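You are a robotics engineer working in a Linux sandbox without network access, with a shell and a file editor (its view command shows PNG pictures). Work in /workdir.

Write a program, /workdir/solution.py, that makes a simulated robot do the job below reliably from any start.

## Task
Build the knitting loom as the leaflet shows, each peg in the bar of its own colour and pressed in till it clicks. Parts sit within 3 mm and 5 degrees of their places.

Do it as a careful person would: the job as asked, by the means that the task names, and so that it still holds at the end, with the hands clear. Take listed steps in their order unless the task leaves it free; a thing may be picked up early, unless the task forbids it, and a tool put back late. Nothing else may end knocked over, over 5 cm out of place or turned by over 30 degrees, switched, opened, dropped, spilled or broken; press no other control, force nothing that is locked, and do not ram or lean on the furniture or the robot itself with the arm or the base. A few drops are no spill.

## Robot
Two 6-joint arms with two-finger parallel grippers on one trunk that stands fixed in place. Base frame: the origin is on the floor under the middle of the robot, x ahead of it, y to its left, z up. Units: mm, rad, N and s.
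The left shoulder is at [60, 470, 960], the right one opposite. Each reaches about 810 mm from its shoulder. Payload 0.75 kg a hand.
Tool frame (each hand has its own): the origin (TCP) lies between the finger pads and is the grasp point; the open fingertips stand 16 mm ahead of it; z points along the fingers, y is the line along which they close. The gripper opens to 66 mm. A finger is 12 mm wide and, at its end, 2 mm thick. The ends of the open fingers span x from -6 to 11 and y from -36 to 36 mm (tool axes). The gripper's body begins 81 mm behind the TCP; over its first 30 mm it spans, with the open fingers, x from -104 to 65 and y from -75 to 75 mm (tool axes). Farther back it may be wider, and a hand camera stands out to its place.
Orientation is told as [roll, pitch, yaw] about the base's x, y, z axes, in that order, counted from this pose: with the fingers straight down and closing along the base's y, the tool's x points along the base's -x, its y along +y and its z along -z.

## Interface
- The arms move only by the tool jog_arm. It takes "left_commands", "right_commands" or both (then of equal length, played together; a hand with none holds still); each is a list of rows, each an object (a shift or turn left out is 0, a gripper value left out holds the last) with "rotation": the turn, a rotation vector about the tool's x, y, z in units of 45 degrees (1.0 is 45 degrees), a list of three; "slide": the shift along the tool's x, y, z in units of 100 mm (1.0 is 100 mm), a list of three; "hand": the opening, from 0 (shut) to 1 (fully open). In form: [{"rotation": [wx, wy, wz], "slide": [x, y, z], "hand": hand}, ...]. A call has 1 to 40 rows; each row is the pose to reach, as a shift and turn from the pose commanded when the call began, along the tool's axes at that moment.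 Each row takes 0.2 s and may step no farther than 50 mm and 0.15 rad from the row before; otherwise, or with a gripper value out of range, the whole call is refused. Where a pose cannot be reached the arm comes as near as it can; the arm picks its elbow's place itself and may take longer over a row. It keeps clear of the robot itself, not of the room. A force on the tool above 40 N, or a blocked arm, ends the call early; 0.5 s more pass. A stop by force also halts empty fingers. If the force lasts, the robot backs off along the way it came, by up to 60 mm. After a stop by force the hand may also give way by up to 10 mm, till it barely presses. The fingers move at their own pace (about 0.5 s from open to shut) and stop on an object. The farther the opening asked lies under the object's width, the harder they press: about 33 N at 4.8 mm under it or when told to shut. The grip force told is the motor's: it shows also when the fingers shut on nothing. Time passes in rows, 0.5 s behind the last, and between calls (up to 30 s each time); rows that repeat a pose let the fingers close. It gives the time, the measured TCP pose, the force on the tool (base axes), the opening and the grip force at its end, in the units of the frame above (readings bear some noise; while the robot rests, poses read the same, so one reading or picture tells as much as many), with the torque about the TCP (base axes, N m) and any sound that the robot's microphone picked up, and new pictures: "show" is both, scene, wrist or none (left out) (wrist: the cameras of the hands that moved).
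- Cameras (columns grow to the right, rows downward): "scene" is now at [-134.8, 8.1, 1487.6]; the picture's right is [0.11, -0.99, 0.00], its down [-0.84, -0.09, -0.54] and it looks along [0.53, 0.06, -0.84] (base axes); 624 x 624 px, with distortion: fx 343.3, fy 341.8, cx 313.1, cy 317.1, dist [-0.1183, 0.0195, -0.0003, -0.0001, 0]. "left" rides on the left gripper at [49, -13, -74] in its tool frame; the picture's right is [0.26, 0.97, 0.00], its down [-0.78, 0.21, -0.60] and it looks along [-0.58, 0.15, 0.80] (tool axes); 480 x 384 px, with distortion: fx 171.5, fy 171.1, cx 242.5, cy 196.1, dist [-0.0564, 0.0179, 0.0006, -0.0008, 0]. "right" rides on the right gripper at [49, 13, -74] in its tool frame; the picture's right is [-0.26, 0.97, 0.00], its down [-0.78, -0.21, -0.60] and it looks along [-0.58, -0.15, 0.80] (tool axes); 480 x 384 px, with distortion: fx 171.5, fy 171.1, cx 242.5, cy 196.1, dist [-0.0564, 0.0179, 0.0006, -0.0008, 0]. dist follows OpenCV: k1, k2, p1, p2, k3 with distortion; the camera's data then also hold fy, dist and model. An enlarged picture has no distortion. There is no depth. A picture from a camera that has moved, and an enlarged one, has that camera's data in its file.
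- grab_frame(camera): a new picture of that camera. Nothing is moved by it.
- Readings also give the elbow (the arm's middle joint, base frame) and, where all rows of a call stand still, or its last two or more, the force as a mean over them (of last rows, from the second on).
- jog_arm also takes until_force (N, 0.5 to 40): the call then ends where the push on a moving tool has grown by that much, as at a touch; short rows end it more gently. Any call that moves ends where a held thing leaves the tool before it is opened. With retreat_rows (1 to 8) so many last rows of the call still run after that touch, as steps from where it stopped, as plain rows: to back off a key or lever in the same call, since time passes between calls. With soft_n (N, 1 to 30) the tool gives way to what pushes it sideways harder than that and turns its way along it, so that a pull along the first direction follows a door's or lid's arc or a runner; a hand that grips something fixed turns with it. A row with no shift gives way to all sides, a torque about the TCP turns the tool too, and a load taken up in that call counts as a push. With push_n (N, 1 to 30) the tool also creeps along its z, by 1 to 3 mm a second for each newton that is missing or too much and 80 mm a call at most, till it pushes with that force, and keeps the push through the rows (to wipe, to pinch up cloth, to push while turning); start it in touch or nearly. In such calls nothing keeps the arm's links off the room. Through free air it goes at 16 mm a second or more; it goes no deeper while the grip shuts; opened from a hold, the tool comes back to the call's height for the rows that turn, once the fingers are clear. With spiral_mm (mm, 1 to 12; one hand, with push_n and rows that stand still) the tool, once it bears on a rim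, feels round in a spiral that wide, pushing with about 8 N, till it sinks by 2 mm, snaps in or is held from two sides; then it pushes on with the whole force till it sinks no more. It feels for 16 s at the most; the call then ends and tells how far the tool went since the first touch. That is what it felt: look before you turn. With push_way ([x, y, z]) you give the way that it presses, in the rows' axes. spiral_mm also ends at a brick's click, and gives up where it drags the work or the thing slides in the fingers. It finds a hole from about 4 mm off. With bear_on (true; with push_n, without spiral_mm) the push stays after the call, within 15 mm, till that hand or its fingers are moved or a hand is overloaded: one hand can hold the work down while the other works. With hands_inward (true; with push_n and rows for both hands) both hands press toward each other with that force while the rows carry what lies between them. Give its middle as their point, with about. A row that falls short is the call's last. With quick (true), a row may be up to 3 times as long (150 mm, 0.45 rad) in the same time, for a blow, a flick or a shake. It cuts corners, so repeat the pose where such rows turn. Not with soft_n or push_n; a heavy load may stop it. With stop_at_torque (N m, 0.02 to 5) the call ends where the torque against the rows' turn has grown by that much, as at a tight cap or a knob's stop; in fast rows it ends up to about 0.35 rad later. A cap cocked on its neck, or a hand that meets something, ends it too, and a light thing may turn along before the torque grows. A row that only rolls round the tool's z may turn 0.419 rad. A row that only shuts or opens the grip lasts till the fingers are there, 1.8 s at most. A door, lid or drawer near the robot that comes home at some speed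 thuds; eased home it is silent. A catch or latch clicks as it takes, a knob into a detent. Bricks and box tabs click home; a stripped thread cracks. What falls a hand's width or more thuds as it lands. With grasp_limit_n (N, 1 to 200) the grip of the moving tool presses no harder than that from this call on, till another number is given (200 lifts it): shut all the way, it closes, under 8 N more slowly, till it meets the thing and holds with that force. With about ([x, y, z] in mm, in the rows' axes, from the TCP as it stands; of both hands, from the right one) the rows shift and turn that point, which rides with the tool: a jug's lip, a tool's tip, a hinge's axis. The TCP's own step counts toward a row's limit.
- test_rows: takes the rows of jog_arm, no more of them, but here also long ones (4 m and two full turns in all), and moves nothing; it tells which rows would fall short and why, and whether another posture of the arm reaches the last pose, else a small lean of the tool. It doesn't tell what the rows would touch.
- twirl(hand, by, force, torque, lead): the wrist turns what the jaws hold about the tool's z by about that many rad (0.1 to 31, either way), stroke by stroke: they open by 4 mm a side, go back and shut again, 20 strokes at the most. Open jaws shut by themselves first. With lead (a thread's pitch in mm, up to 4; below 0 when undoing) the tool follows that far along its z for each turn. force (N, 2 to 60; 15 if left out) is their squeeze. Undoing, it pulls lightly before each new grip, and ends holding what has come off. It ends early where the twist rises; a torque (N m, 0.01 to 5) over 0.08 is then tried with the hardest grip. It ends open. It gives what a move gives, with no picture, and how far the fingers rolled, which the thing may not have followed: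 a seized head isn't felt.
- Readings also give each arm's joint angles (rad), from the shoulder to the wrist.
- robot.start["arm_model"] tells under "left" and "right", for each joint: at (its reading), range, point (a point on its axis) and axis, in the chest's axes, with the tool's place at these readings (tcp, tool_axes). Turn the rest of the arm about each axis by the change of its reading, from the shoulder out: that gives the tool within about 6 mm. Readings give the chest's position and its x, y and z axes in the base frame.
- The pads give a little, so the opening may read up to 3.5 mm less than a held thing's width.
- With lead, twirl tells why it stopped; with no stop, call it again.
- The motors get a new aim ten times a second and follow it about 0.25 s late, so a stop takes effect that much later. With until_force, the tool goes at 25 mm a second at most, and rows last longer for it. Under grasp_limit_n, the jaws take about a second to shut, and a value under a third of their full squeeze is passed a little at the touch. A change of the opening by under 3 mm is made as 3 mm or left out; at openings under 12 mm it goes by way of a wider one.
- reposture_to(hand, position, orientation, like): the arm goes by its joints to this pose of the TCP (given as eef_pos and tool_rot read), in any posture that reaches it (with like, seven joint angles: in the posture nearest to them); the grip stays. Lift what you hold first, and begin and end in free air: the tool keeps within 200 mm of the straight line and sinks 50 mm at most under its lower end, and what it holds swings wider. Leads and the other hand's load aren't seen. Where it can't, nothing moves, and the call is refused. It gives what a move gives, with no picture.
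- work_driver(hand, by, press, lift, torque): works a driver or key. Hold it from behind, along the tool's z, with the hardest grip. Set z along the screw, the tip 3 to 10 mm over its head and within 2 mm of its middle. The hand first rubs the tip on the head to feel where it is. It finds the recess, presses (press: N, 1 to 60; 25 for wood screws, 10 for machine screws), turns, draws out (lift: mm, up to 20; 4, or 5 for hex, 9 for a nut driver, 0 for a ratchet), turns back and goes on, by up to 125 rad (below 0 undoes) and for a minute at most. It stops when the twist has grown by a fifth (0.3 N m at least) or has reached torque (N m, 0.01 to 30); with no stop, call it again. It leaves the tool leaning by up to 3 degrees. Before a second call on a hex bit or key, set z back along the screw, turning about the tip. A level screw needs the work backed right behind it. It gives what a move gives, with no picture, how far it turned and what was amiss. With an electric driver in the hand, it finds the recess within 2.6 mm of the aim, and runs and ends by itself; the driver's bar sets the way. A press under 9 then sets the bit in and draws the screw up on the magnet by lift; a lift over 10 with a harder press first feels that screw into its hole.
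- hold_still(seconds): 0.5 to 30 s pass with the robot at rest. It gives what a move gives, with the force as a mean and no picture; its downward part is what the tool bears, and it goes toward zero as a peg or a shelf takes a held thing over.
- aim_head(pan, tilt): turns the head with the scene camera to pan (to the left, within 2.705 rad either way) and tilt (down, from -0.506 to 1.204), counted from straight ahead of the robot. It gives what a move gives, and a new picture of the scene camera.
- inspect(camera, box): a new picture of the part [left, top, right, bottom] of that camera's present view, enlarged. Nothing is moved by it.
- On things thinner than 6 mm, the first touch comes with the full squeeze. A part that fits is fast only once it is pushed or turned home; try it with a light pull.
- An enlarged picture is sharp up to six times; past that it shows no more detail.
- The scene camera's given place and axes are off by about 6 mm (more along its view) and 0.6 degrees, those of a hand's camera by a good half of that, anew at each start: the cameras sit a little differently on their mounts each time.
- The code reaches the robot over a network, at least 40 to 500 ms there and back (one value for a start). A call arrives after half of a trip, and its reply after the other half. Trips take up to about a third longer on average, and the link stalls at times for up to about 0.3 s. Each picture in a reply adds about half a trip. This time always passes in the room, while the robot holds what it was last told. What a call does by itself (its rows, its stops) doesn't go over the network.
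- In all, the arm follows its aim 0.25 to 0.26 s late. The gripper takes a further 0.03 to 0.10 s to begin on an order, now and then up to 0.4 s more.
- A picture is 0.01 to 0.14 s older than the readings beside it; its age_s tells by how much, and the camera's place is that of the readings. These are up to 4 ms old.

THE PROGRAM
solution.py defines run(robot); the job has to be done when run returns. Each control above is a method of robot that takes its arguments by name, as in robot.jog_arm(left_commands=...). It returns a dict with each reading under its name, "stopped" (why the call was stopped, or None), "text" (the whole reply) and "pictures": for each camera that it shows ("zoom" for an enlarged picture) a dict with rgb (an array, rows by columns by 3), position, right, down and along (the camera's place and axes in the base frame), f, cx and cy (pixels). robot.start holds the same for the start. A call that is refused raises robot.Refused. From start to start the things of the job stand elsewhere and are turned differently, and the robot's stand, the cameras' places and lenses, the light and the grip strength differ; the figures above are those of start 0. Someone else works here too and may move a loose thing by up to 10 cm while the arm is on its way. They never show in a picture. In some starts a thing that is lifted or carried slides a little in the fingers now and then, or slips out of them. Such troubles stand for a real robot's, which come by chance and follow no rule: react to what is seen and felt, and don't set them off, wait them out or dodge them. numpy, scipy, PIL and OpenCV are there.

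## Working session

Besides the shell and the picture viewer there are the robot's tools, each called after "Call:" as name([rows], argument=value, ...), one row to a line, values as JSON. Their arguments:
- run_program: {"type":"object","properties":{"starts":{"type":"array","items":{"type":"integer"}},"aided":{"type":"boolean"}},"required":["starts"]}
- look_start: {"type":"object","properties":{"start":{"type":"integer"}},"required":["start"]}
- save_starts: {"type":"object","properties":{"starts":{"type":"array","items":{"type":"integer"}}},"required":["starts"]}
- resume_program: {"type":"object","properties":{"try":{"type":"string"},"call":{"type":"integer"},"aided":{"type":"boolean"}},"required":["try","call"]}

Start 0 reads:
clock: 0.0
left_eef_pos: [323.3, 145.5, 1034.4]
left_tool_rot: [0.011, 0.006, -0.002]
left_contact_force: [0.0, 0.3, -0.7]
left_ft_torque: [-0.01, 0.01, 0.01]
left_width: 66.0
left_grip_force: 0.1
left_joint angles: [0.89, 0.208, 0.0, 1.386, -0.002, 1.56, 0.888]
left_elbow: [136.0, 376.9, 1241.1]
right_eef_pos: [323.6, -144.0, 1042.6]
right_tool_rot: [-0.008, 0.007, 0.002]
right_contact_force: [0.3, -0.7, -0.2]
right_ft_torque: [0.0, 0.01, 0.01]
right_width: 66.0
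right_grip_force: 0.2
right_joint angles: [0.89, 0.213, 0.0, 1.353, 0.0, 1.588, 0.888]
right_elbow: [135.9, -375.0, 1241.0]
chest position: [-0.1, 0.1, 960.0]
chest axes: [[1.0, 0.0, 0.0], [0.0, 1.0, 0.0], [0.0, 0.0, 1.0]]
head pan, tilt: [0.11, 1.004]
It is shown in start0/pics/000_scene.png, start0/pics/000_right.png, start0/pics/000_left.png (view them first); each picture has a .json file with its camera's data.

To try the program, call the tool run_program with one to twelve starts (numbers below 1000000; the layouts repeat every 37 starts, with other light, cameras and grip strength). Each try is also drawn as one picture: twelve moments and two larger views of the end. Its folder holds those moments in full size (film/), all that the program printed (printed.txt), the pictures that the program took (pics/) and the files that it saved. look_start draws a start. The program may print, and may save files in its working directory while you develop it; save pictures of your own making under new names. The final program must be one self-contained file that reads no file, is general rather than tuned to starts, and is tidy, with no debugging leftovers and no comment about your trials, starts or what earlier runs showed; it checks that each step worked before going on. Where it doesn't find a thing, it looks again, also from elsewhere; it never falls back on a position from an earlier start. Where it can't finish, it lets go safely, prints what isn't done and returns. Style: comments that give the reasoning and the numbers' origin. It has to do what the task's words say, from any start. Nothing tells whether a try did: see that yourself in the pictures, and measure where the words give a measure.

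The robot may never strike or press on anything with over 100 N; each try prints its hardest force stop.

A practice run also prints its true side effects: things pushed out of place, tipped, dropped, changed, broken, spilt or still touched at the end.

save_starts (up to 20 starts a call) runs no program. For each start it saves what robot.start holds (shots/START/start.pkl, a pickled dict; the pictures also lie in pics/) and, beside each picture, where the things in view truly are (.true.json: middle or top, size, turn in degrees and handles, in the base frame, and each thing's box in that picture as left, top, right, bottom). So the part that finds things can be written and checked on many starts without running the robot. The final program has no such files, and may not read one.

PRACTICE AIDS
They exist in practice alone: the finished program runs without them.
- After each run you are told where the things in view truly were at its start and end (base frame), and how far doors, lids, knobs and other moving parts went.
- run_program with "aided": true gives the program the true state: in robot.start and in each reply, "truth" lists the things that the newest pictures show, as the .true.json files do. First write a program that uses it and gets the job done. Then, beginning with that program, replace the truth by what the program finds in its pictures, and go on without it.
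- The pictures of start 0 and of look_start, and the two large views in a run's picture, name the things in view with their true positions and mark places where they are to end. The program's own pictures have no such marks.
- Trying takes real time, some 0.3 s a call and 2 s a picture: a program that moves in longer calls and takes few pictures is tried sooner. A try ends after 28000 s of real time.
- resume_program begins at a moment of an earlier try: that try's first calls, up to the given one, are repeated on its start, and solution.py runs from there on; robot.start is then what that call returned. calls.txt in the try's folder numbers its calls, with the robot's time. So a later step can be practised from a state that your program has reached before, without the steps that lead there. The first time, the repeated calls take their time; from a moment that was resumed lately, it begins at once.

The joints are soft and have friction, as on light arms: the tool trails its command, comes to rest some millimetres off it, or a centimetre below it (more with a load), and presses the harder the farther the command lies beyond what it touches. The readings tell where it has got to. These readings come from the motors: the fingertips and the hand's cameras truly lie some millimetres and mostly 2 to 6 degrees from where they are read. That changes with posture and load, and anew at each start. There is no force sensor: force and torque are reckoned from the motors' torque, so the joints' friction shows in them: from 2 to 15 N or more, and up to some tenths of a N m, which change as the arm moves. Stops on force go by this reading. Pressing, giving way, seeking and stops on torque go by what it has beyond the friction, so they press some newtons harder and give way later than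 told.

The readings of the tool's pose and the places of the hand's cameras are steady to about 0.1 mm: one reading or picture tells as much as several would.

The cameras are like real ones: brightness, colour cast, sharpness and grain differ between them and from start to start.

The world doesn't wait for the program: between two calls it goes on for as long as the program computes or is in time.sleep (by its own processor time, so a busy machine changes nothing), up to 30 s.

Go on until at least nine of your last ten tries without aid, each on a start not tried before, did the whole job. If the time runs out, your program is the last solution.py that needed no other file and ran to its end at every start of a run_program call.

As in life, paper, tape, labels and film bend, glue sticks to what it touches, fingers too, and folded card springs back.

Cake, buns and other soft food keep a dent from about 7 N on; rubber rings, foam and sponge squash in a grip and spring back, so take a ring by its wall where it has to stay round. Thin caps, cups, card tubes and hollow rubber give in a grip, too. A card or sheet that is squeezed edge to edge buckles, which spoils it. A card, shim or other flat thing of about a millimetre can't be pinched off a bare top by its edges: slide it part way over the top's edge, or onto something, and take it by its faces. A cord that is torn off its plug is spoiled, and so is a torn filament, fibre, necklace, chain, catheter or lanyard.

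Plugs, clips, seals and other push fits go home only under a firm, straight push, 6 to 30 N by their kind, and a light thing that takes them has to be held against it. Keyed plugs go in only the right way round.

```bash
cd /workdir; ls -laR . | head -50; cat start0/pics/*.json; nproc; free -g; python3 -c "import cv2, scipy, numpy; print(cv2.__version__, scipy.__version__, numpy.__version__)"
```

```text
.:
total 16
drwxr-xr-x  4 agent agent 4096 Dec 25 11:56 .
drwxr-xr-x 22 root  root  4096 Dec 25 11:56 ..
drwxr-xr-x  2 agent agent 4096 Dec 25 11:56 pics
drwxr-xr-x  3 agent agent 4096 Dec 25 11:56 start0

./pics:
total 8
drwxr-xr-x 2 agent agent 4096 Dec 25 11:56 .
drwxr-xr-x 4 agent agent 4096 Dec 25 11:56 ..

./start0:
total 12
drwxr-xr-x 3 agent agent 4096 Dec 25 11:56 .
drwxr-xr-x 4 agent agent 4096 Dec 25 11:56 ..
drwxr-xr-x 2 agent agent 4096 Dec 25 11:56 pics

./start0/pics:
total 1056
drwxr-xr-x 2 agent agent   4096 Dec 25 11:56 .
drwxr-xr-x 3 agent agent   4096 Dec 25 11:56 ..
-rw-r--r-- 1 agent agent    272 Jan  1  1970 000_left.json
-rw-r--r-- 1 agent agent 282952 Jan  1  1970 000_left.png
-rw-r--r-- 1 agent agent    277 Jan  1  1970 000_right.json
-rw-r--r-- 1 agent agent 232183 Jan  1  1970 000_right.png
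-rw-r--r-- 1 agent agent    274 Jan  1  1970 000_scene.json
-rw-r--r-- 1 agent agent 538639 Jan  1  1970 000_scene.png
{"position": [275.9, 132.6, 1108.1], "right": [-0.2537, 0.9672, 0.0117], "down": [0.78, 0.1975, 0.5938], "along": [0.572, 0.1598, -0.8045], "f": 171.5, "cx": 242.5, "cy": 196.1, "fy": 171.1, "dist": [-0.0564, 0.0179, 0.0006, -0.0008, 0], "model": "radial", "age_s": 0.046}{"position": [275.5, -131.1, 1116.9], "right": [0.2551, 0.9669, -0.0111], "down": [0.7804, -0.1991, 0.5926], "along": [0.5708, -0.1598, -0.8054], "f": 171.5, "cx": 242.5, "cy": 196.1, "fy": 171.1, "dist": [-0.0564, 0.0179, 0.0006, -0.0008, 0], "model": "radial", "age_s": 0.02}{"position": [-134.8, 8.1, 1487.6], "right": [0.1106, -0.9939, 0.0], "down": [-0.838, -0.0933, -0.5376], "along": [0.5343, 0.0595, -0.8432], "f": 343.3, "cx": 313.1, "cy": 317.1, "fy": 341.8, "dist": [-0.1183, 0.0195, -0.0003, -0.0001, 0], "model": "radial", "age_s": 0.028}2
               total        used        free      shared  buff/cache   available
Mem:               3           0           3           0           0           3
Swap:              0           0           0
4.12.0 1.16.1 2.3.5
```

View /workdir/start0/pics/000_scene.png

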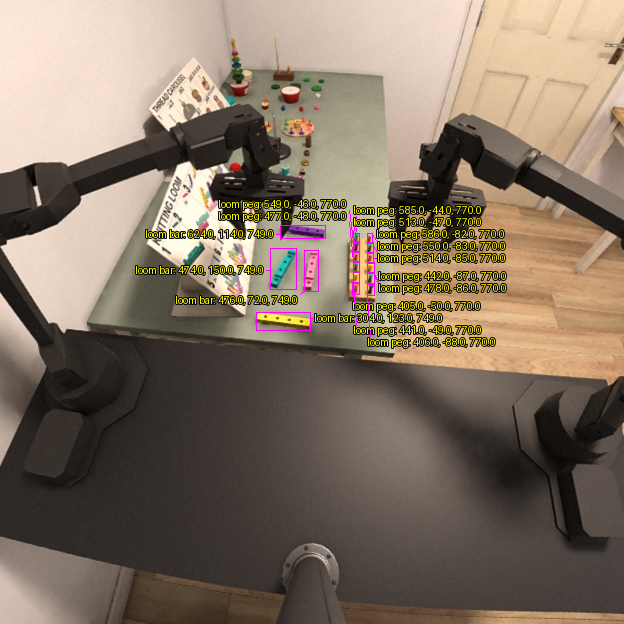

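View /workdir/start0/pics/000_right.png

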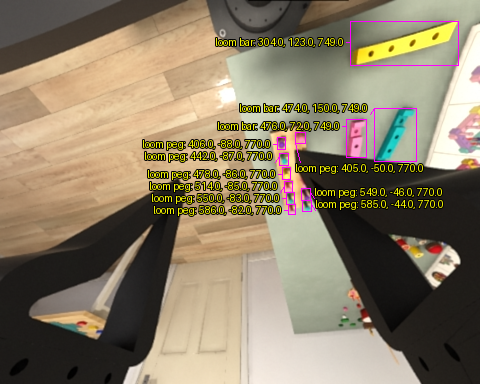

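View /workdir/start0/pics/000_left.png

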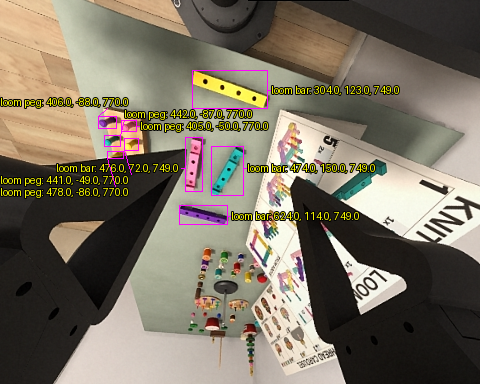

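Call:
save_starts(starts=[0,1,2,3,4,5,6,7,8,9,10,11,12,13,14,15,16,17,18,19])

```text
shots/0: start.pkl, pics/000_scene.true.json, pics/000_right.true.json, pics/000_left.true.json
shots/1: start.pkl, pics/000_scene.true.json, pics/000_right.true.json, pics/000_left.true.json
shots/2: start.pkl, pics/000_scene.true.json, pics/000_right.true.json, pics/000_left.true.json
shots/3: start.pkl, pics/000_scene.true.json, pics/000_right.true.json, pics/000_left.true.json
shots/4: start.pkl, pics/000_scene.true.json, pics/000_right.true.json, pics/000_left.true.json
shots/5: start.pkl, pics/000_scene.true.json, pics/000_right.true.json, pics/000_left.true.json
shots/6: start.pkl, pics/000_scene.true.json, pics/000_right.true.json, pics/000_left.true.json
shots/7: start.pkl, pics/000_scene.true.json, pics/000_right.true.json, pics/000_left.true.json
shots/8: start.pkl, pics/000_scene.true.json, pics/000_right.true.json, pics/000_left.true.json
shots/9: start.pkl, pics/000_scene.true.json, pics/000_right.true.json, pics/000_left.true.json
shots/10: start.pkl, pics/000_scene.true.json, pics/000_right.true.json, pics/000_left.true.json
shots/11: start.pkl, pics/000_scene.true.json, pics/000_right.true.json, pics/000_left.true.json
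shots/12: start.pkl, pics/000_scene.true.json, pics/000_right.true.json, pics/000_left.true.json
shots/13: start.pkl, pics/000_scene.true.json, pics/000_right.true.json, pics/000_left.true.json
shots/14: start.pkl, pics/000_scene.true.json, pics/000_right.true.json, pics/000_left.true.json
shots/15: start.pkl, pics/000_scene.true.json, pics/000_right.true.json, pics/000_left.true.json
shots/16: start.pkl, pics/000_scene.true.json, pics/000_right.true.json, pics/000_left.true.json
shots/17: start.pkl, pics/000_scene.true.json, pics/000_right.true.json, pics/000_left.true.json
shots/18: start.pkl, pics/000_scene.true.json, pics/000_right.true.json, pics/000_left.true.json
shots/19: start.pkl, pics/000_scene.true.json, pics/000_right.true.json, pics/000_left.true.json
```

Call:
look_start(start=1)

```text
clock: 0.0
left_eef_pos: [330.6, 126.7, 1000.5]
left_tool_rot: [0.011, 0.009, -0.002]
left_contact_force: [0.6, -0.4, -0.6]
left_ft_torque: [-0.01, -0.02, -0.01]
left_width: 66.0
left_grip_force: 0.0
left_joint angles: [0.902, 0.286, 0.0, 1.389, 0.0, 1.482, 0.901]
left_elbow: [147.9, 359.0, 1231.2]
right_eef_pos: [318.5, -155.2, 1051.2]
right_tool_rot: [-0.007, 0.007, 0.004]
right_contact_force: [-0.4, 0.4, -0.2]
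right_ft_torque: [0.0, -0.01, 0.0]
right_width: 66.0
right_grip_force: 0.0
right_joint angles: [0.883, 0.171, 0.0, 1.382, 0.002, 1.599, 0.88]
right_elbow: [129.8, -385.1, 1245.9]
chest position: [-0.1, -0.1, 959.9]
chest axes: [[1.0, 0.0, 0.0], [0.0, 1.0, 0.0], [0.0, 0.0, 1.0]]
head pan, tilt: [0.175, 1.066]
pictures: runs/002_start1/pics/000_scene.png, runs/002_start1/pics/000_right.png, runs/002_start1/pics/000_left.png
```

```bash
cd /workdir; ls shots/0 shots/0/pics; cat shots/0/pics/000_scene.true.json; python3 -c "
import pickle
d=pickle.load(open('shots/0/start.pkl','rb'))
for k,v in d.items():
    if k=='pictures':
        for c,p in v.items(): print(c,{a:(b if a!='rgb' else b.shape) for a,b in p.items()})
    else: print(k,v)
"
```

```text
shots/0:
pics
start.pkl

shots/0/pics:
000_left.json
000_left.png
000_left.true.json
000_right.json
000_right.png
000_right.true.json
000_scene.json
000_scene.png
000_scene.true.json
{"time_s": 0.0, "things": [{"name": "loom bar", "centre": [474.0, 150.0, 749.0], "size": [132.0, 20.0, 18.0], "yaw": -15.0, "tilt": 0, "foot_top_z": [740.0, 758.0], "box": [270, 248, 296, 289]}, {"name": "loom bar", "centre": [476.0, 72.0, 749.0], "size": [132.0, 20.0, 18.0], "yaw": -2.0, "tilt": 0, "foot_top_z": [740.0, 758.0], "box": [304, 250, 318, 291]}, {"name": "loom bar", "centre": [304.0, 123.0, 749.0], "size": [132.0, 20.0, 18.0], "yaw": 87.0, "tilt": 0, "foot_top_z": [740.0, 758.0], "box": [256, 312, 310, 330]}, {"name": "loom bar", "centre": [624.0, 114.0, 749.0], "size": [132.0, 20.0, 18.0], "yaw": 85.0, "tilt": 0, "foot_top_z": [740.0, 758.0], "box": [280, 225, 325, 238]}, {"name": "loom peg", "centre": [442.0, -87.0, 770.0], "size": [13.0, 13.0, 48.0], "yaw": 92.0, "tilt": 0, "foot_top_z": [746.0, 793.0], "box": [367, 272, 374, 284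]}, {"name": "loom peg", "centre": [550.0, -83.0, 770.0], "size": [13.0, 13.0, 48.0], "yaw": 92.0, "tilt": 0, "foot_top_z": [746.0, 793.0], "box": [367, 242, 373, 253]}, {"name": "loom peg", "centre": [405.0, -50.0, 770.0], "size": [13.0, 13.0, 48.0], "yaw": 92.0, "tilt": 0, "foot_top_z": [746.0, 793.0], "box": [352, 282, 359, 294]}, {"name": "loom peg", "centre": [513.0, -47.0, 770.0], "size": [13.0, 13.0, 48.0], "yaw": 92.0, "tilt": 0, "foot_top_z": [746.0, 793.0], "box": [353, 251, 359, 262]}, {"name": "loom peg", "centre": [477.0, -48.0, 770.0], "size": [13.0, 13.0, 48.0], "yaw": 92.0, "tilt": 0, "foot_top_z": [746.0, 793.0], "box": [353, 261, 359, 272]}, {"name": "loom peg", "centre": [585.0, -44.0, 770.0], "size": [13.0, 13.0, 48.0], "yaw": 92.0, "tilt": 0, "foot_top_z": [746.0, 793.0], "box": [353, 233, 359, 242]}, {"name": "loom peg", "centre": [514.0, -85.0, 770.0], "size": [13.0, 13.0, 48.0], "yaw": 92.0, "tilt": 0, "foot_top_z": [746.0, 793.0], "box": [367, 252, 373, 263]}, {"name": "loom peg", "centre": [586.0, -82.0, 770.0], "size": [13.0, 13.0, 48.0], "yaw": 92.0, "tilt": 0, "foot_top_z": [746.0, 793.0], "box": [367, 233, 372, 243]}, {"name": "loom peg", "centre": [441.0, -49.0, 770.0], "size": [13.0, 13.0, 48.0], "yaw": 92.0, "tilt": 0, "foot_top_z": [746.0, 793.0], "box": [353, 271, 359, 283]}, {"name": "loom peg", "centre": [478.0, -86.0, 770.0], "size": [13.0, 13.0, 48.0], "yaw": 92.0, "tilt": 0, "foot_top_z": [746.0, 793.0], "box": [367, 262, 374, 273]}, {"name": "loom peg", "centre": [549.0, -46.0, 770.0], "size": [13.0, 13.0, 48.0], "yaw": 92.0, "tilt": 0, "foot_top_z": [746.0, 793.0], "box": [353, 241, 359, 252]}, {"name": "loom peg", "centre": [406.0, -88.0, 770.0], "size": [13.0, 13.0, 48.0], "yaw": 92.0, "tilt": 0, "foot_top_z": [746.0, 793.0], "box":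 [367, 283, 374, 295]}]}stopped None
text clock: 0.0
left_eef_pos: [323.3, 145.5, 1034.4]
left_tool_rot: [0.011, 0.006, -0.002]
left_contact_force: [0.0, 0.3, -0.7]
left_ft_torque: [-0.01, 0.01, 0.01]
left_width: 66.0
left_grip_force: 0.1
left_joint angles: [0.89, 0.208, 0.0, 1.386, -0.002, 1.56, 0.888]
left_elbow: [136.0, 376.9, 1241.1]
right_eef_pos: [323.6, -144.0, 1042.6]
right_tool_rot: [-0.008, 0.007, 0.002]
right_contact_force: [0.3, -0.7, -0.2]
right_ft_torque: [0.0, 0.01, 0.01]
right_width: 66.0
right_grip_force: 0.2
right_joint angles: [0.89, 0.213, 0.0, 1.353, 0.0, 1.588, 0.888]
right_elbow: [135.9, -375.0, 1241.0]
chest position: [-0.1, 0.1, 960.0]
chest axes: [[1.0, 0.0, 0.0], [0.0, 1.0, 0.0], [0.0, 0.0, 1.0]]
head pan, tilt: [0.11, 1.004]
clock 0.0
left_eef_pos [323.3, 145.5, 1034.4]
left_tool_rot [0.011, 0.006, -0.002]
left_contact_force [0.0, 0.3, -0.7]
left_ft_torque [-0.01, 0.01, 0.01]
left_width 66.0
left_grip_force 0.1
left_joint angles [0.89, 0.208, 0.0, 1.386, -0.002, 1.56, 0.888]
left_elbow [136.0, 376.9, 1241.1]
right_eef_pos [323.6, -144.0, 1042.6]
right_tool_rot [-0.008, 0.007, 0.002]
right_contact_force [0.3, -0.7, -0.2]
right_ft_torque [0.0, 0.01, 0.01]
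right_width 66.0
right_grip_force 0.2
right_joint angles [0.89, 0.213, 0.0, 1.353, 0.0, 1.588, 0.888]
right_elbow [135.9, -375.0, 1241.0]
chest position [-0.1, 0.1, 960.0]
chest axes [[1.0, 0.0, 0.0], [0.0, 1.0, 0.0], [0.0, 0.0, 1.0]]
head pan, tilt [0.11, 1.004]
scene {'position': array([-134.8,    8.1, 1487.6]), 'right': array([ 0.1106, -0.9939,  0.    ]), 'down': array([-0.838 , -0.0933, -0.5376]), 'along': array([ 0.5343,  0.0595, -0.8432]), 'f': 343.3, 'cx': 313.1, 'cy': 317.1, 'fy': 341.8, 'dist': array([-1.183e-01,  1.950e-02, -3.000e-04, -1.000e-04,  0.000e+00]), 'model': 'radial', 'age_s': 0.028, 'rgb': (624, 624, 3)}
right {'position': array([ 275.5, -131.1, 1116.9]), 'right': array([ 0.2551,  0.9669, -0.0111]), 'down': array([ 0.7804, -0.1991,  0.5926]), 'along': array([ 0.5708, -0.1598, -0.8054]), 'f': 171.5, 'cx': 242.5, 'cy': 196.1, 'fy': 171.1, 'dist': array([-0.0564,  0.0179,  0.0006, -0.0008,  0.    ]), 'model': 'radial', 'age_s': 0.02, 'rgb': (384, 480, 3)}
left {'position': array([ 275.9,  132.6, 1108.1]), 'right': array([-0.2537,  0.9672,  0.0117]), 'down': array([0.78  , 0.1975, 0.5938]), 'along': array([ 0.572 ,  0.1598, -0.8045]), 'f': 171.5, 'cx': 242.5, 'cy': 196.1, 'fy': 171.1, 'dist': array([-0.0564,  0.0179,  0.0006, -0.0008,  0.    ]), 'model': 'radial', 'age_s': 0.046, 'rgb': (384, 480, 3)}
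arm_model {'left': {'at': [0.88977, 0.20822, 0.0, 1.38562, -0.00122, 1.55998, 0.88767], 'range': [[-3.05433, 3.05433], [-1.81514, 1.22173], [0.0, 0.0], [0.03491, 3.10669], [-3.05433, 3.05433], [-1.8326, 2.19911], [-3.05433, 3.05433]], 'point': [[60.0, 470.0, -48.0], [60.0, 470.0, 0.0], [60.0, 470.0, 0.0], [135.7, 376.5, 281.2], [261.6, 221.2, 276.6], [324.6, 143.5, 274.3], [323.8, 144.6, 169.5]], 'axis': [[0.0, 0.0, -1.0], [0.777, 0.6295, 0.0], [0.0, 0.0, 0.0], [0.777, 0.6295, 0.0], [-0.6294, 0.7768, 0.0231], [0.777, 0.6295, 0.0012], [0.0068, -0.0103, 0.9999]], 'slides': [False, False, False, False, False, False, False], 'tcp': [323.3, 145.6, 74.5], 'tool_axes': [[-1.0, 0.0014, 0.0061], [0.0015, 0.9999, 0.0103], [-0.006, 0.0103, -0.9999]]}, 'right': {'at': [0.89082, 0.21276, 0.0, 1.35246, 0.00035, 1.58877, 0.88837], 'range': [[-3.05433, 3.05433], [-1.81514, 1.22173], [0.0, 0.0], [0.03491, 3.10669], [-3.05433, 3.05433], [-1.8326, 2.19911], [-3.05433, 3.05433]], 'point': [[60.0, -470.0, -48.1], [60.0, -470.0, 0.0], [60.0, -470.0, 0.0], [136.4, -375.5, 280.7], [262.2, -219.9, 281.8], [325.0, -142.2, 282.3], [324.2, -143.2, 177.6]], 'axis': [[0.0, 0.0, 1.0], [-0.7776, 0.6287, 0.0], [0.0, 0.0, 0.0], [-0.7776, 0.6287, 0.0], [0.6287, 0.7776, 0.0056], [-0.7776, 0.6287, 0.0004], [-0.0081, -0.0094, -0.9999]], 'slides': [False, False, False, False, False, False, False], 'tcp': [323.5, -144.1, 82.6], 'tool_axes': [[-1.0, -0.0017, 0.0074], [-0.0017, 1.0, -0.0094], [-0.0073, -0.0094, -0.9999]]}}
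```

View /workdir/runs/002_start1/pics/000_scene.png

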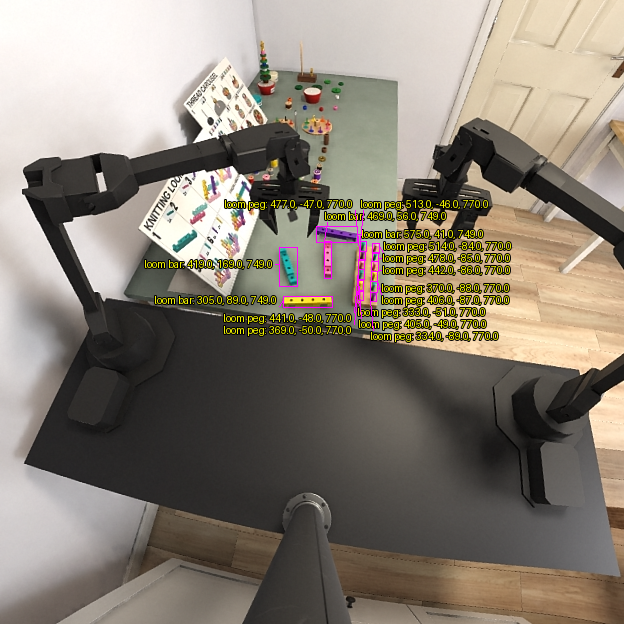

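```bash
cd /workdir; cat > tab.py <<'E'
import json,glob,pickle,numpy as np,cv2,sys
for s in sorted(int(p.split('/')[1]) for p in glob.glob('shots/*')):
    th={}
    for c in ['scene','left','right']:
        for t in json.load(open(f'shots/{s}/pics/000_{c}.true.json'))['things']:
            th[(t['name'],tuple(t['centre']))]=t
    d=pickle.load(open(f'shots/{s}/start.pkl','rb'))
    bars=[t for t in th.values() if t['name']=='loom bar']
    pegs=np.array([t['centre'] for t in th.values() if t['name']=='loom peg'])
    oth=[t for t in th.values() if t['name'] not in('loom bar','loom peg')]
    print(s,' '.join(f"({t['centre'][0]:.0f},{t['centre'][1]:.0f},{t['yaw']:.0f})" for t in bars),set(tuple(t['size']) for t in bars),bars[0]['centre'][2],'pegs',len(pegs),pegs.mean(0).round(),[t['yaw'] for t in th.values() if t['name']=='loom peg'][:1],[o['name'] for o in oth],d['head pan, tilt'])
E
python3 tab.py
python3 - <<'E'
import pickle,numpy as np,cv2
ims=[]
for s in range(12):
    d=pickle.load(open(f'/workdir/shots/{s}/start.pkl','rb'))
    ims.append(d['pictures']['scene']['rgb'][30:420,60:520])
m=np.vstack([np.hstack(ims[i*4:i*4+4]) for i in range(3)])
cv2.imwrite('/workdir/m.png',m[:,:,::-1])
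E
cat > solution.py <<'E'
import numpy as np
def run(robot):
    r=robot.inspect(camera='scene',box=[130,150,290,330])
    r=robot.inspect(camera='scene',box=[250,215,390,335])
    up=[{"slide":[0,0,-0.3*i]} for i in range(1,4)]
    r=robot.jog_arm(left_commands=up,right_commands=up,show='both')
    print(r['text'])
    r=robot.inspect(camera='scene',box=[130,150,290,330])
    print({k:v for k,v in r['pictures']['zoom'].items() if k!='rgb'},r['pictures']['zoom']['rgb'].shape)
    r=robot.inspect(camera='scene',box=[140,170,250,280])
    r=robot.inspect(camera='scene',box=[170,220,280,330])
    r=robot.inspect(camera='left',box=[240,90,480,330])
    print(r['text'])
E
```

```text
0 (474,150,-15) (476,72,-2) (304,123,87) (624,114,85) {(132.0, 20.0, 18.0)} 749.0 pegs 12 [496. -66. 770.] [92.0] [] [0.11, 1.004]
1 (419,169,27) (469,56,9) (305,89,101) (575,41,86) {(132.0, 20.0, 18.0)} 749.0 pegs 12 [424. -68. 770.] [91.0] [] [0.175, 1.066]
2 (425,167,6) (479,81,-3) (357,63,91) (615,146,123) {(132.0, 20.0, 18.0)} 749.0 pegs 12 [505. -71. 770.] [72.0] [] [0.236, 0.782]
3 (460,190,9) (464,98,-32) (332,164,84) (611,116,85) {(132.0, 20.0, 18.0)} 749.0 pegs 12 [504. -70. 770.] [106.0] [] [0.148, 0.869]
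4 (427,262,23) (404,118,2) (309,219,79) (620,193,114) {(132.0, 20.0, 18.0)} 749.0 pegs 12 [473.  36. 770.] [100.0] [] [0.099, 0.846]
5 (448,144,5) (474,37,-9) (316,83,120) (600,141,97) {(132.0, 20.0, 18.0)} 749.0 pegs 12 [466. -73. 770.] [89.0] [] [0.094, 0.922]
6 (430,179,18) (435,79,-2) (334,69,90) (552,82,85) {(132.0, 20.0, 18.0)} 749.0 pegs 12 [474. -80. 770.] [93.0] [] [0.195, 1.031]
7 (456,178,1) (489,83,-2) (306,193,105) (608,100,105) {(132.0, 20.0, 18.0)} 749.0 pegs 12 [439. -60. 770.] [99.0] [] [0.218, 0.909]
8 (452,133,-17) (438,44,15) (338,167,101) (621,86,116) {(132.0, 20.0, 18.0)} 749.0 pegs 12 [456. -62. 770.] [83.0] [] [0.344, 0.759]
9 (428,169,-4) (441,68,-19) (303,186,86) (572,166,58) {(132.0, 20.0, 18.0)} 749.0 pegs 12 [467. -44. 770.] [85.0] [] [0.154, 0.885]
10 (451,160,-23) (443,66,22) (325,88,113) (557,88,104) {(132.0, 20.0, 18.0)} 749.0 pegs 12 [391. -50. 770.] [85.0] [] [0.195, 0.852]
11 (432,172,-6) (484,72,28) (368,65,72) (603,138,107) {(132.0, 20.0, 18.0)} 749.0 pegs 12 [410. -56. 770.] [88.0] [] [-0.065, 0.887]
12 (462,144,1) (433,75,26) (326,46,76) (617,112,114) {(132.0, 20.0, 18.0)} 749.0 pegs 9 [476. -62. 770.] [79.0] ['loom leaflet', 'peg holder'] [0.288, 0.822]
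13 (434,193,9) (483,81,5) (285,74,95) (590,66,101) {(132.0, 20.0, 18.0)} 749.0 pegs 12 [478. -99. 770.] [92.0] [] [0.211, 1.033]
14 (466,155,-22) (483,83,-1) (325,43,117) (589,62,79) {(132.0, 20.0, 18.0)} 749.0 pegs 12 [427. -92. 770.] [96.0] [] [-0.019, 0.831]
15 (415,161,-6) (414,-6,-16) (300,92,106) (589,75,62) {(132.0, 20.0, 18.0)} 749.0 pegs 12 [425. -84. 770.] [90.0] [] [0.222, 1.018]
16 (429,170,10) (454,94,-15) (333,23,64) (610,101,91) {(132.0, 20.0, 18.0)} 749.0 pegs 12 [438. -94. 770.] [92.0] [] [0.223, 0.997]
17 (486,156,30) (483,61,-7) (304,40,73) (629,116,65) {(132.0, 20.0, 18.0)} 749.0 pegs 12 [514. -71. 770.] [103.0] [] [-0.086, 1.03]
18 (427,173,-25) (411,60,-34) (297,96,89) (601,126,76) {(132.0, 20.0, 18.0)} 749.0 pegs 9 [470. -77. 770.] [89.0] ['loom leaflet', 'peg holder'] [-0.129, 0.724]
19 (442,201,0) (430,87,16) (305,77,101) (624,86,106) {(132.0, 20.0, 18.0)} 749.0 pegs 12 [464. -87. 770.] [93.0] [] [-0.211, 1.018]
```

Call:
run_program(starts=[0], aided=true)

```text
start 0: the program ran to its end; ended at 5 s after 7 calls; force stops 0; side effects: none; picture: runs/003_start0/film.png
truly, at the start (base frame, mm): loom bar middle [474.0, 150.0, 749.0], turned -15.0 degrees; loom bar middle [476.0, 72.0, 749.0], turned -2.0 degrees; loom bar middle [304.0, 123.0, 749.0], turned 87.0 degrees; loom bar middle [624.0, 114.0, 749.0], turned 85.0 degrees; loom peg middle [442.0, -87.0, 770.0], turned 92.0 degrees; loom peg middle [550.0, -83.0, 770.0], turned 92.0 degrees; loom peg middle [405.0, -50.0, 770.0], turned 92.0 degrees; loom peg middle [513.0, -47.0, 770.0], turned 92.0 degrees; loom peg middle [477.0, -48.0, 770.0], turned 92.0 degrees; loom peg middle [585.0, -44.0, 770.0], turned 92.0 degrees; loom peg middle [514.0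, -85.0, 770.0], turned 92.0 degrees; loom peg middle [586.0, -82.0, 770.0], turned 92.0 degrees; loom peg middle [441.0, -49.0, 770.0], turned 92.0 degrees; loom peg middle [478.0, -86.0, 770.0], turned 92.0 degrees; loom peg middle [549.0, -46.0, 770.0], turned 92.0 degrees; loom peg middle [406.0, -88.0, 770.0], turned 92.0 degrees
truly, at the end (base frame, mm): loom bar middle [474.0, 150.0, 749.0], turned -15.0 degrees; loom bar middle [476.0, 72.0, 749.0], turned -2.0 degrees; loom bar middle [304.0, 123.0, 749.0], turned 87.0 degrees; loom bar middle [624.0, 114.0, 749.0], turned 85.0 degrees; loom peg middle [442.0, -87.0, 770.0], turned 92.0 degrees; loom peg middle [550.0, -83.0, 770.0], turned 92.0 degrees; loom peg middle [405.0, -50.0, 770.0], turned 92.0 degrees; loom peg middle [513.0, -47.0, 770.0], turned 92.0 degrees; loom peg middle [477.0, -48.0, 770.0], turned 92.0 degrees; loom peg middle [585.0, -44.0, 770.0], turned 92.0 degrees; loom peg middle [514.0, -85.0, 770.0], turned 92.0 degrees; loom peg middle [586.0, -82.0, 770.0], turned 92.0 degrees; loom peg middle [441.0, -49.0, 770.0], turned 92.0 degrees; loom peg middle [478.0, -86.0, 770.0], turned 92.0 degrees; loom peg middle [549.0, -46.0, 770.0], turned 92.0 degrees; loom peg middle [406.0, -88.0, 770.0], turned 92.0 degrees
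clock: 2.3
left_eef_pos: [322.4, 146.4, 1126.3]
left_tool_rot: [0.005, 0.002, -0.002]
left_contact_force: [-6.8, 7.7, -5.5]
left_ft_torque: [-0.07, -0.14, 0.02]
left_width: 66.0
left_grip_force: 0.1
left_joint angles: [0.89, 0.248, 0.0, 1.019, -0.002, 1.88, 0.888]
left_elbow: [143.0, 368.1, 1236.2]
right_eef_pos: [322.0, -145.8, 1134.0]
right_tool_rot: [-0.003, 0.002, 0.001]
right_contact_force: [-6.9, -8.6, -7.7]
right_ft_torque: [0.09, -0.08, -0.04]
right_width: 66.0
right_grip_force: 0.1
right_joint angles: [0.89, 0.26, 0.0, 0.976, 0.0, 1.911, 0.888]
right_elbow: [145.0, -365.0, 1235.0]
left joints allow a turn about the tool's z of: [3.84, -2.094]
right joints allow a turn about the tool's z of: [2.094, -3.84]
chest position: [-0.1, 0.1, 960.0]
chest axes: [[1.0, 0.0, 0.0], [0.0, 1.0, 0.0], [0.0, 0.0, 1.0]]
head pan, tilt: [0.11, 1.004]
{'position': array([-134.8,    8.1, 1487.6]), 'right': array([ 0.1106, -0.9939,  0.    ]), 'down': array([-0.838 , -0.0933, -0.5376]), 'along': array([ 0.5343,  0.0595, -0.8432]), 'f': 1112.8, 'cx': 666.1, 'cy': 580.3, 'age_s': 0.03} (624, 624, 3)
1.53 times; it has an f, cx and cy of its own
```

View /workdir/m.png

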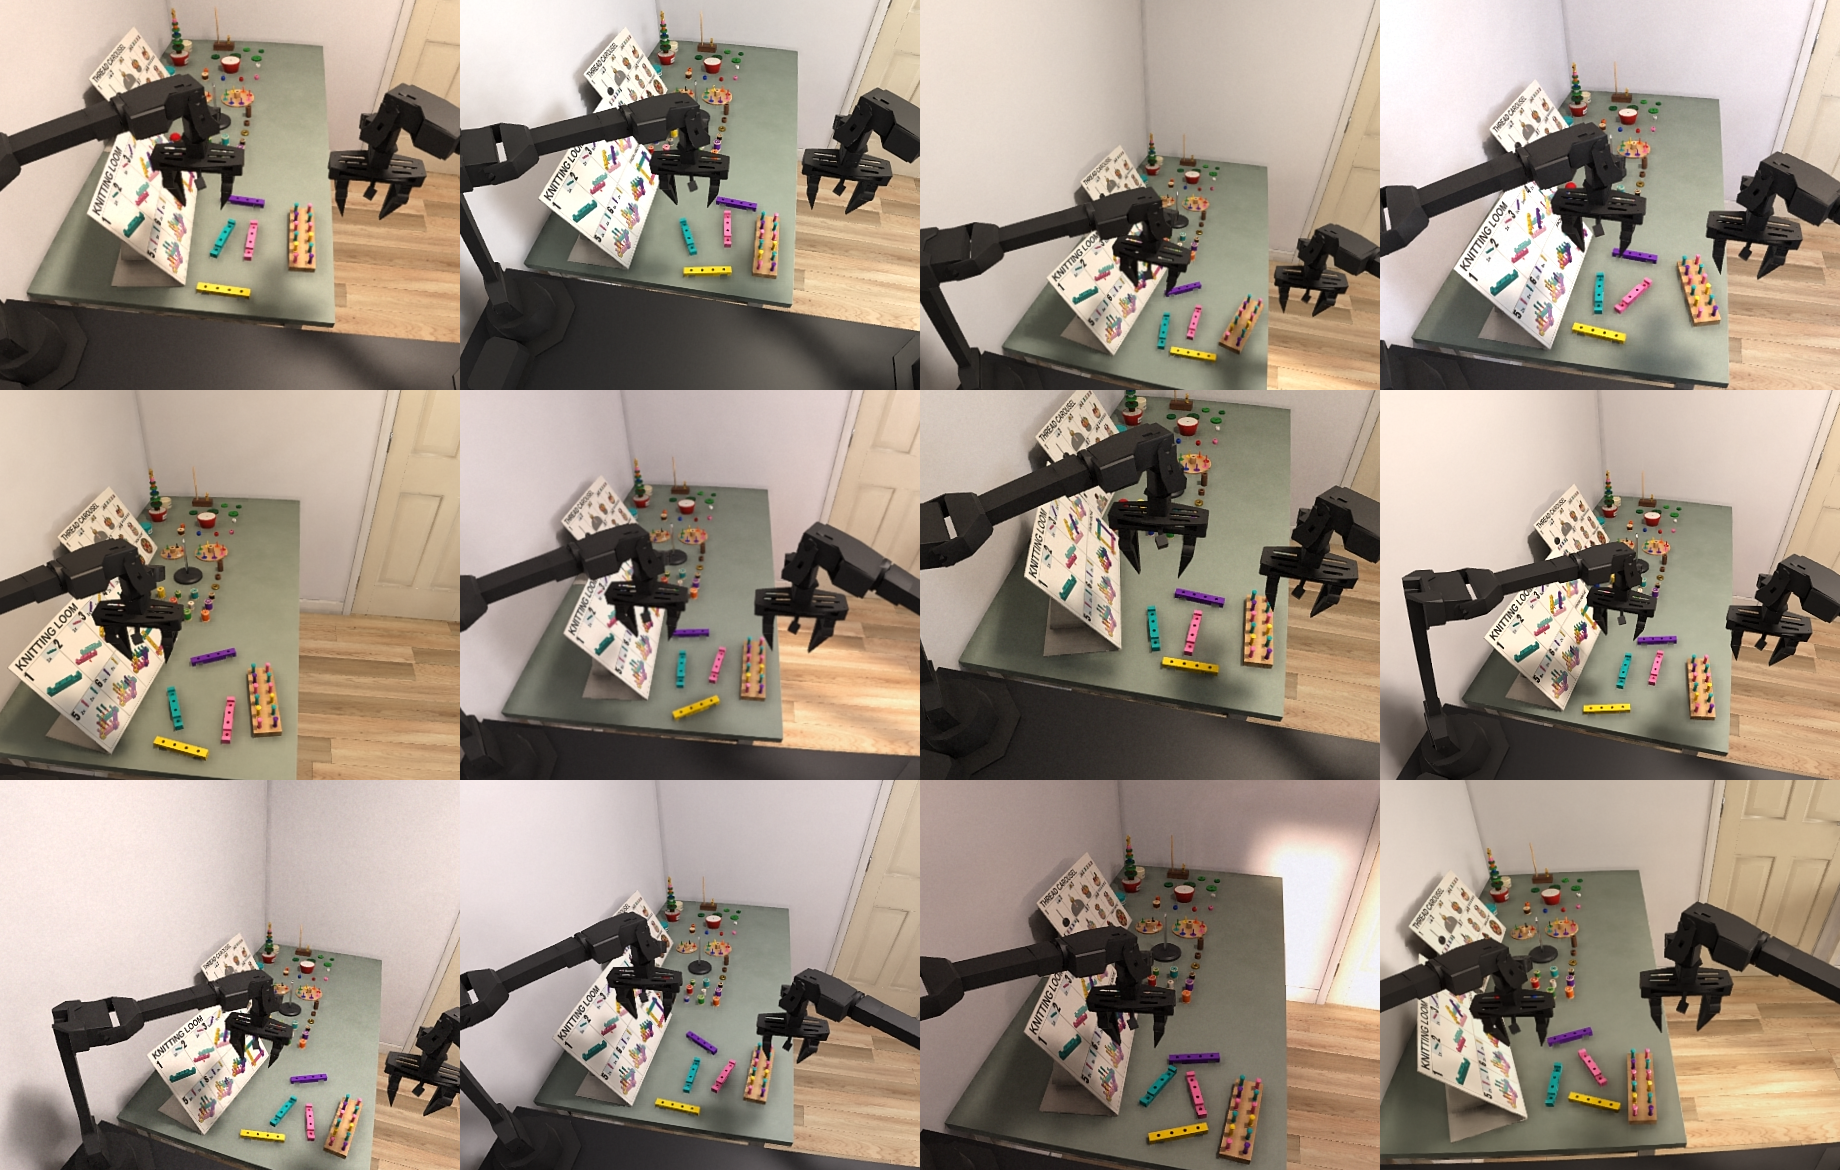

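```bash
cd /workdir; ls runs/003_start0 runs/003_start0/pics; cat runs/003_start0/calls.txt; grep -o '{"name": "\(loom leaflet\|peg holder\)[^}]*}' shots/12/pics/*.true.json shots/18/pics/*.true.json
```

```text
runs/003_start0:
calls.txt
film
film.png
pics
printed.txt
solution.py

runs/003_start0/pics:
000_left.json
000_left.png
000_right.json
000_right.png
000_scene.json
000_scene.png
001_zoom.json
001_zoom.png
002_zoom.json
002_zoom.png
003_left.json
003_left.png
003_right.json
003_right.png
003_scene.json
003_scene.png
004_zoom.json
004_zoom.png
005_zoom.json
005_zoom.png
006_zoom.json
006_zoom.png
007_zoom.json
007_zoom.png
1 0.2 s inspect
2 0.7 s inspect
3 2.3 s jog_arm
4 3.1 s inspect
5 3.6 s inspect
6 4.1 s inspect
7 4.6 s inspect
shots/12/pics/000_left.true.json:{"name": "loom leaflet", "centre": [492.0, 325.0, 873.0], "size": [420.0, 193.0, 265.0], "yaw": 6.0, "tilt": 0, "foot_top_z": [740.0, 1005.0], "box": [238, 48, 501, 367]}
shots/12/pics/000_left.true.json:{"name": "peg holder", "centre": [498.0, -64.0, 750.0], "size": [214.0, 68.0, 20.0], "yaw": -11.0, "tilt": 0, "foot_top_z": [740.0, 760.0], "box": [85, 90, 133, 144]}
shots/12/pics/000_right.true.json:{"name": "loom leaflet", "centre": [492.0, 325.0, 873.0], "size": [420.0, 193.0, 265.0], "yaw": 6.0, "tilt": 0, "foot_top_z": [740.0, 1005.0]}
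shots/12/pics/000_right.true.json:{"name": "peg holder", "centre": [498.0, -64.0, 750.0], "size": [214.0, 68.0, 20.0], "yaw": -11.0, "tilt": 0, "foot_top_z": [740.0, 760.0]}
shots/12/pics/000_scene.true.json:{"name": "loom leaflet", "centre": [492.0, 325.0, 873.0], "size": [420.0, 193.0, 265.0], "yaw": 6.0, "tilt": 0, "foot_top_z": [740.0, 1005.0], "box": [224, 236, 314, 376]}
shots/12/pics/000_scene.true.json:{"name": "peg holder", "centre": [498.0, -64.0, 750.0], "size": [214.0, 68.0, 20.0], "yaw": -11.0, "tilt": 0, "foot_top_z": [740.0, 760.0], "box": [370, 314, 410, 373]}
shots/18/pics/000_left.true.json:{"name": "loom leaflet", "centre": [520.0, 398.0, 873.0], "size": [420.0, 193.0, 265.0], "yaw": -7.0, "tilt": 0, "foot_top_z": [740.0, 1005.0], "box": [240, 109, 495, 323]}
shots/18/pics/000_left.true.json:{"name": "peg holder", "centre": [496.0, -80.0, 750.0], "size": [214.0, 68.0, 20.0], "yaw": -1.0, "tilt": 0, "foot_top_z": [740.0, 760.0], "box": [91, 81, 138, 137]}
shots/18/pics/000_right.true.json:{"name": "loom leaflet", "centre": [520.0, 398.0, 873.0], "size": [420.0, 193.0, 265.0], "yaw": -7.0, "tilt": 0, "foot_top_z": [740.0, 1005.0]}
shots/18/pics/000_right.true.json:{"name": "peg holder", "centre": [496.0, -80.0, 750.0], "size": [214.0, 68.0, 20.0], "yaw": -1.0, "tilt": 0, "foot_top_z": [740.0, 760.0]}
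shots/18/pics/000_scene.true.json:{"name": "loom leaflet", "centre": [520.0, 398.0, 873.0], "size": [420.0, 193.0, 265.0], "yaw": -7.0, "tilt": 0, "foot_top_z": [740.0, 1005.0], "box": [67, 293, 209, 437]}
shots/18/pics/000_scene.true.json:{"name": "peg holder", "centre": [496.0, -80.0, 750.0], "size": [214.0, 68.0, 20.0], "yaw": -1.0, "tilt": 0, "foot_top_z": [740.0, 760.0], "box": [297, 339, 326, 395]}
```

View /workdir/runs/003_start0/film.png

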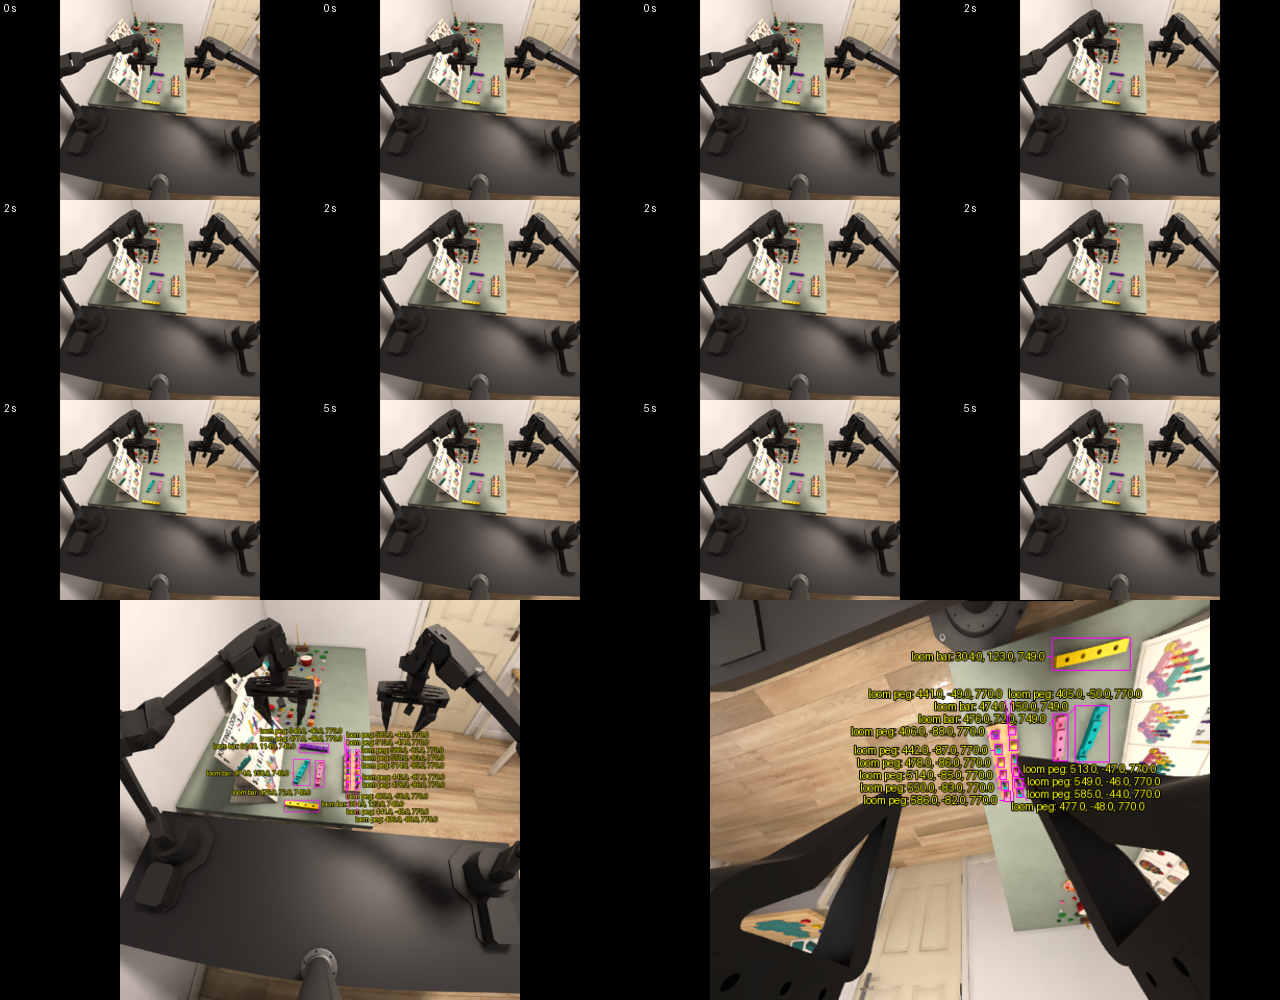

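View /workdir/runs/003_start0/pics/004_zoom.png

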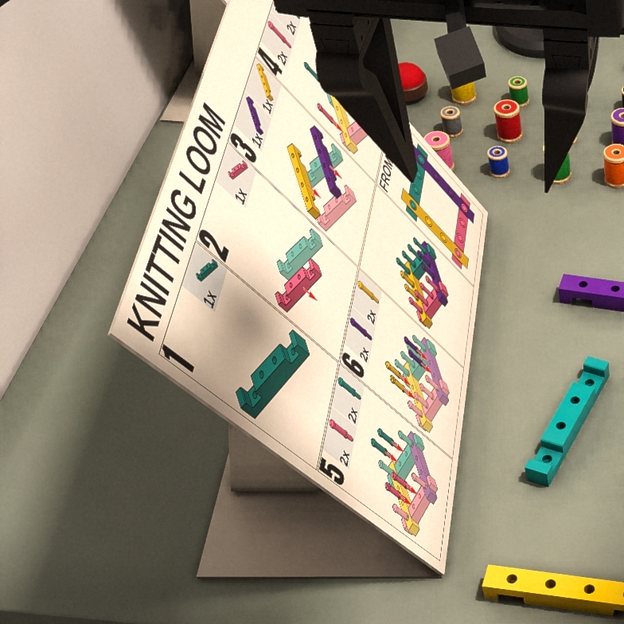

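View /workdir/runs/003_start0/pics/002_zoom.png

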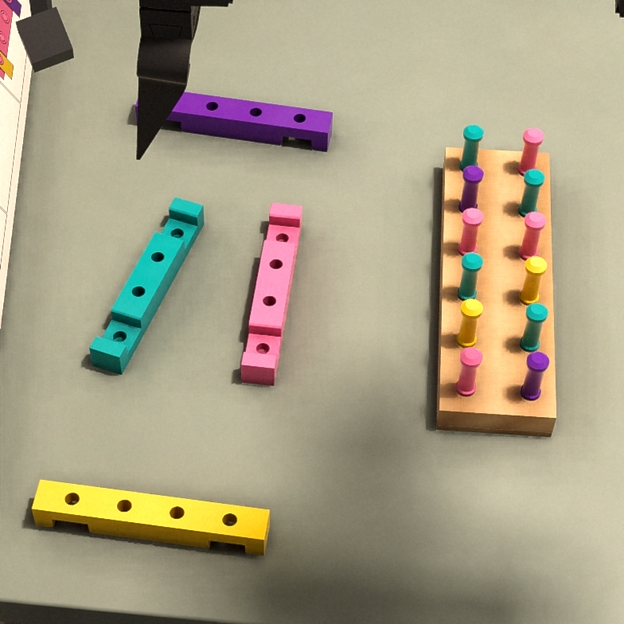

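```bash
cd /workdir; cat > lib0.py <<'E'
import numpy as np, cv2, pickle
from scipy.spatial.transform import Rotation as Rot
R0=np.diag([-1.,1.,-1.])
def rpy(r,p,y): return Rot.from_euler('xyz',[r,p,y]).as_matrix()@R0
class Arm:
    def __init__(s,robot,side):
        s.robot=robot; s.side=side; s.take(robot.start); s.p=s.mp.copy(); s.R=s.mR.copy(); s.g=1.0
    def take(s,r):
        s.r=r
        s.mp=np.array(r[s.side+'_eef_pos'],float); s.mR=rpy(*r[s.side+'_tool_rot'])
        s.f=np.array(r[s.side+'_contact_force']); s.w=r[s.side+'_width']
    def move(s,p=None,R=None,g=None,step=30,hold=0,**kw):
        p=s.p if p is None else np.array(p,float); R=s.R if R is None else R
        d=s.R.T@(p-s.p); w=Rot.from_matrix(s.R.T@R).as_rotvec()
        n=int(max(1,np.ceil(np.linalg.norm(d)/step),np.ceil(np.linalg.norm(w)/0.13)))
        if g is not None: s.g=g
        rows=[{'slide':list(d*i/n/100),'rotation':list(w*i/n/(np.pi/4)),'hand':s.g} for i in range(1,n+1)]
        rows+=[rows[-1]]*hold
        r=s.robot.jog_arm(**{s.side+'_commands':rows},**kw)
        s.take(r); s.p=p; s.R=R
        print(s.side,'cmd',p.round(1),'got',s.mp,'err',(s.mp-p).round(1),'roterr',np.degrees(Rot.from_matrix(s.mR@R.T).as_rotvec()).round(2),'F',s.f,'w',s.w,r['stopped'])
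        return r
E
cat lib0.py > solution.py; cat >> solution.py <<'E'
def run(robot):
    L=Arm(robot,'left'); R=Arm(robot,'right')
    L.move([200,330,1150],rpy(0,0,0))
    R.move([480,-50,1040],rpy(0,0,np.pi/2))
    r=R.move([500,90,1030],rpy(0,-0.7,np.pi/2),show='both')
    print(r['text'])
    for box in ([120,20,360,200],[120,20,240,110],[240,20,360,110],[120,100,240,200],[240,100,360,200]):
        robot.inspect(camera='right',box=box)
E
```

```text
(no output)
```

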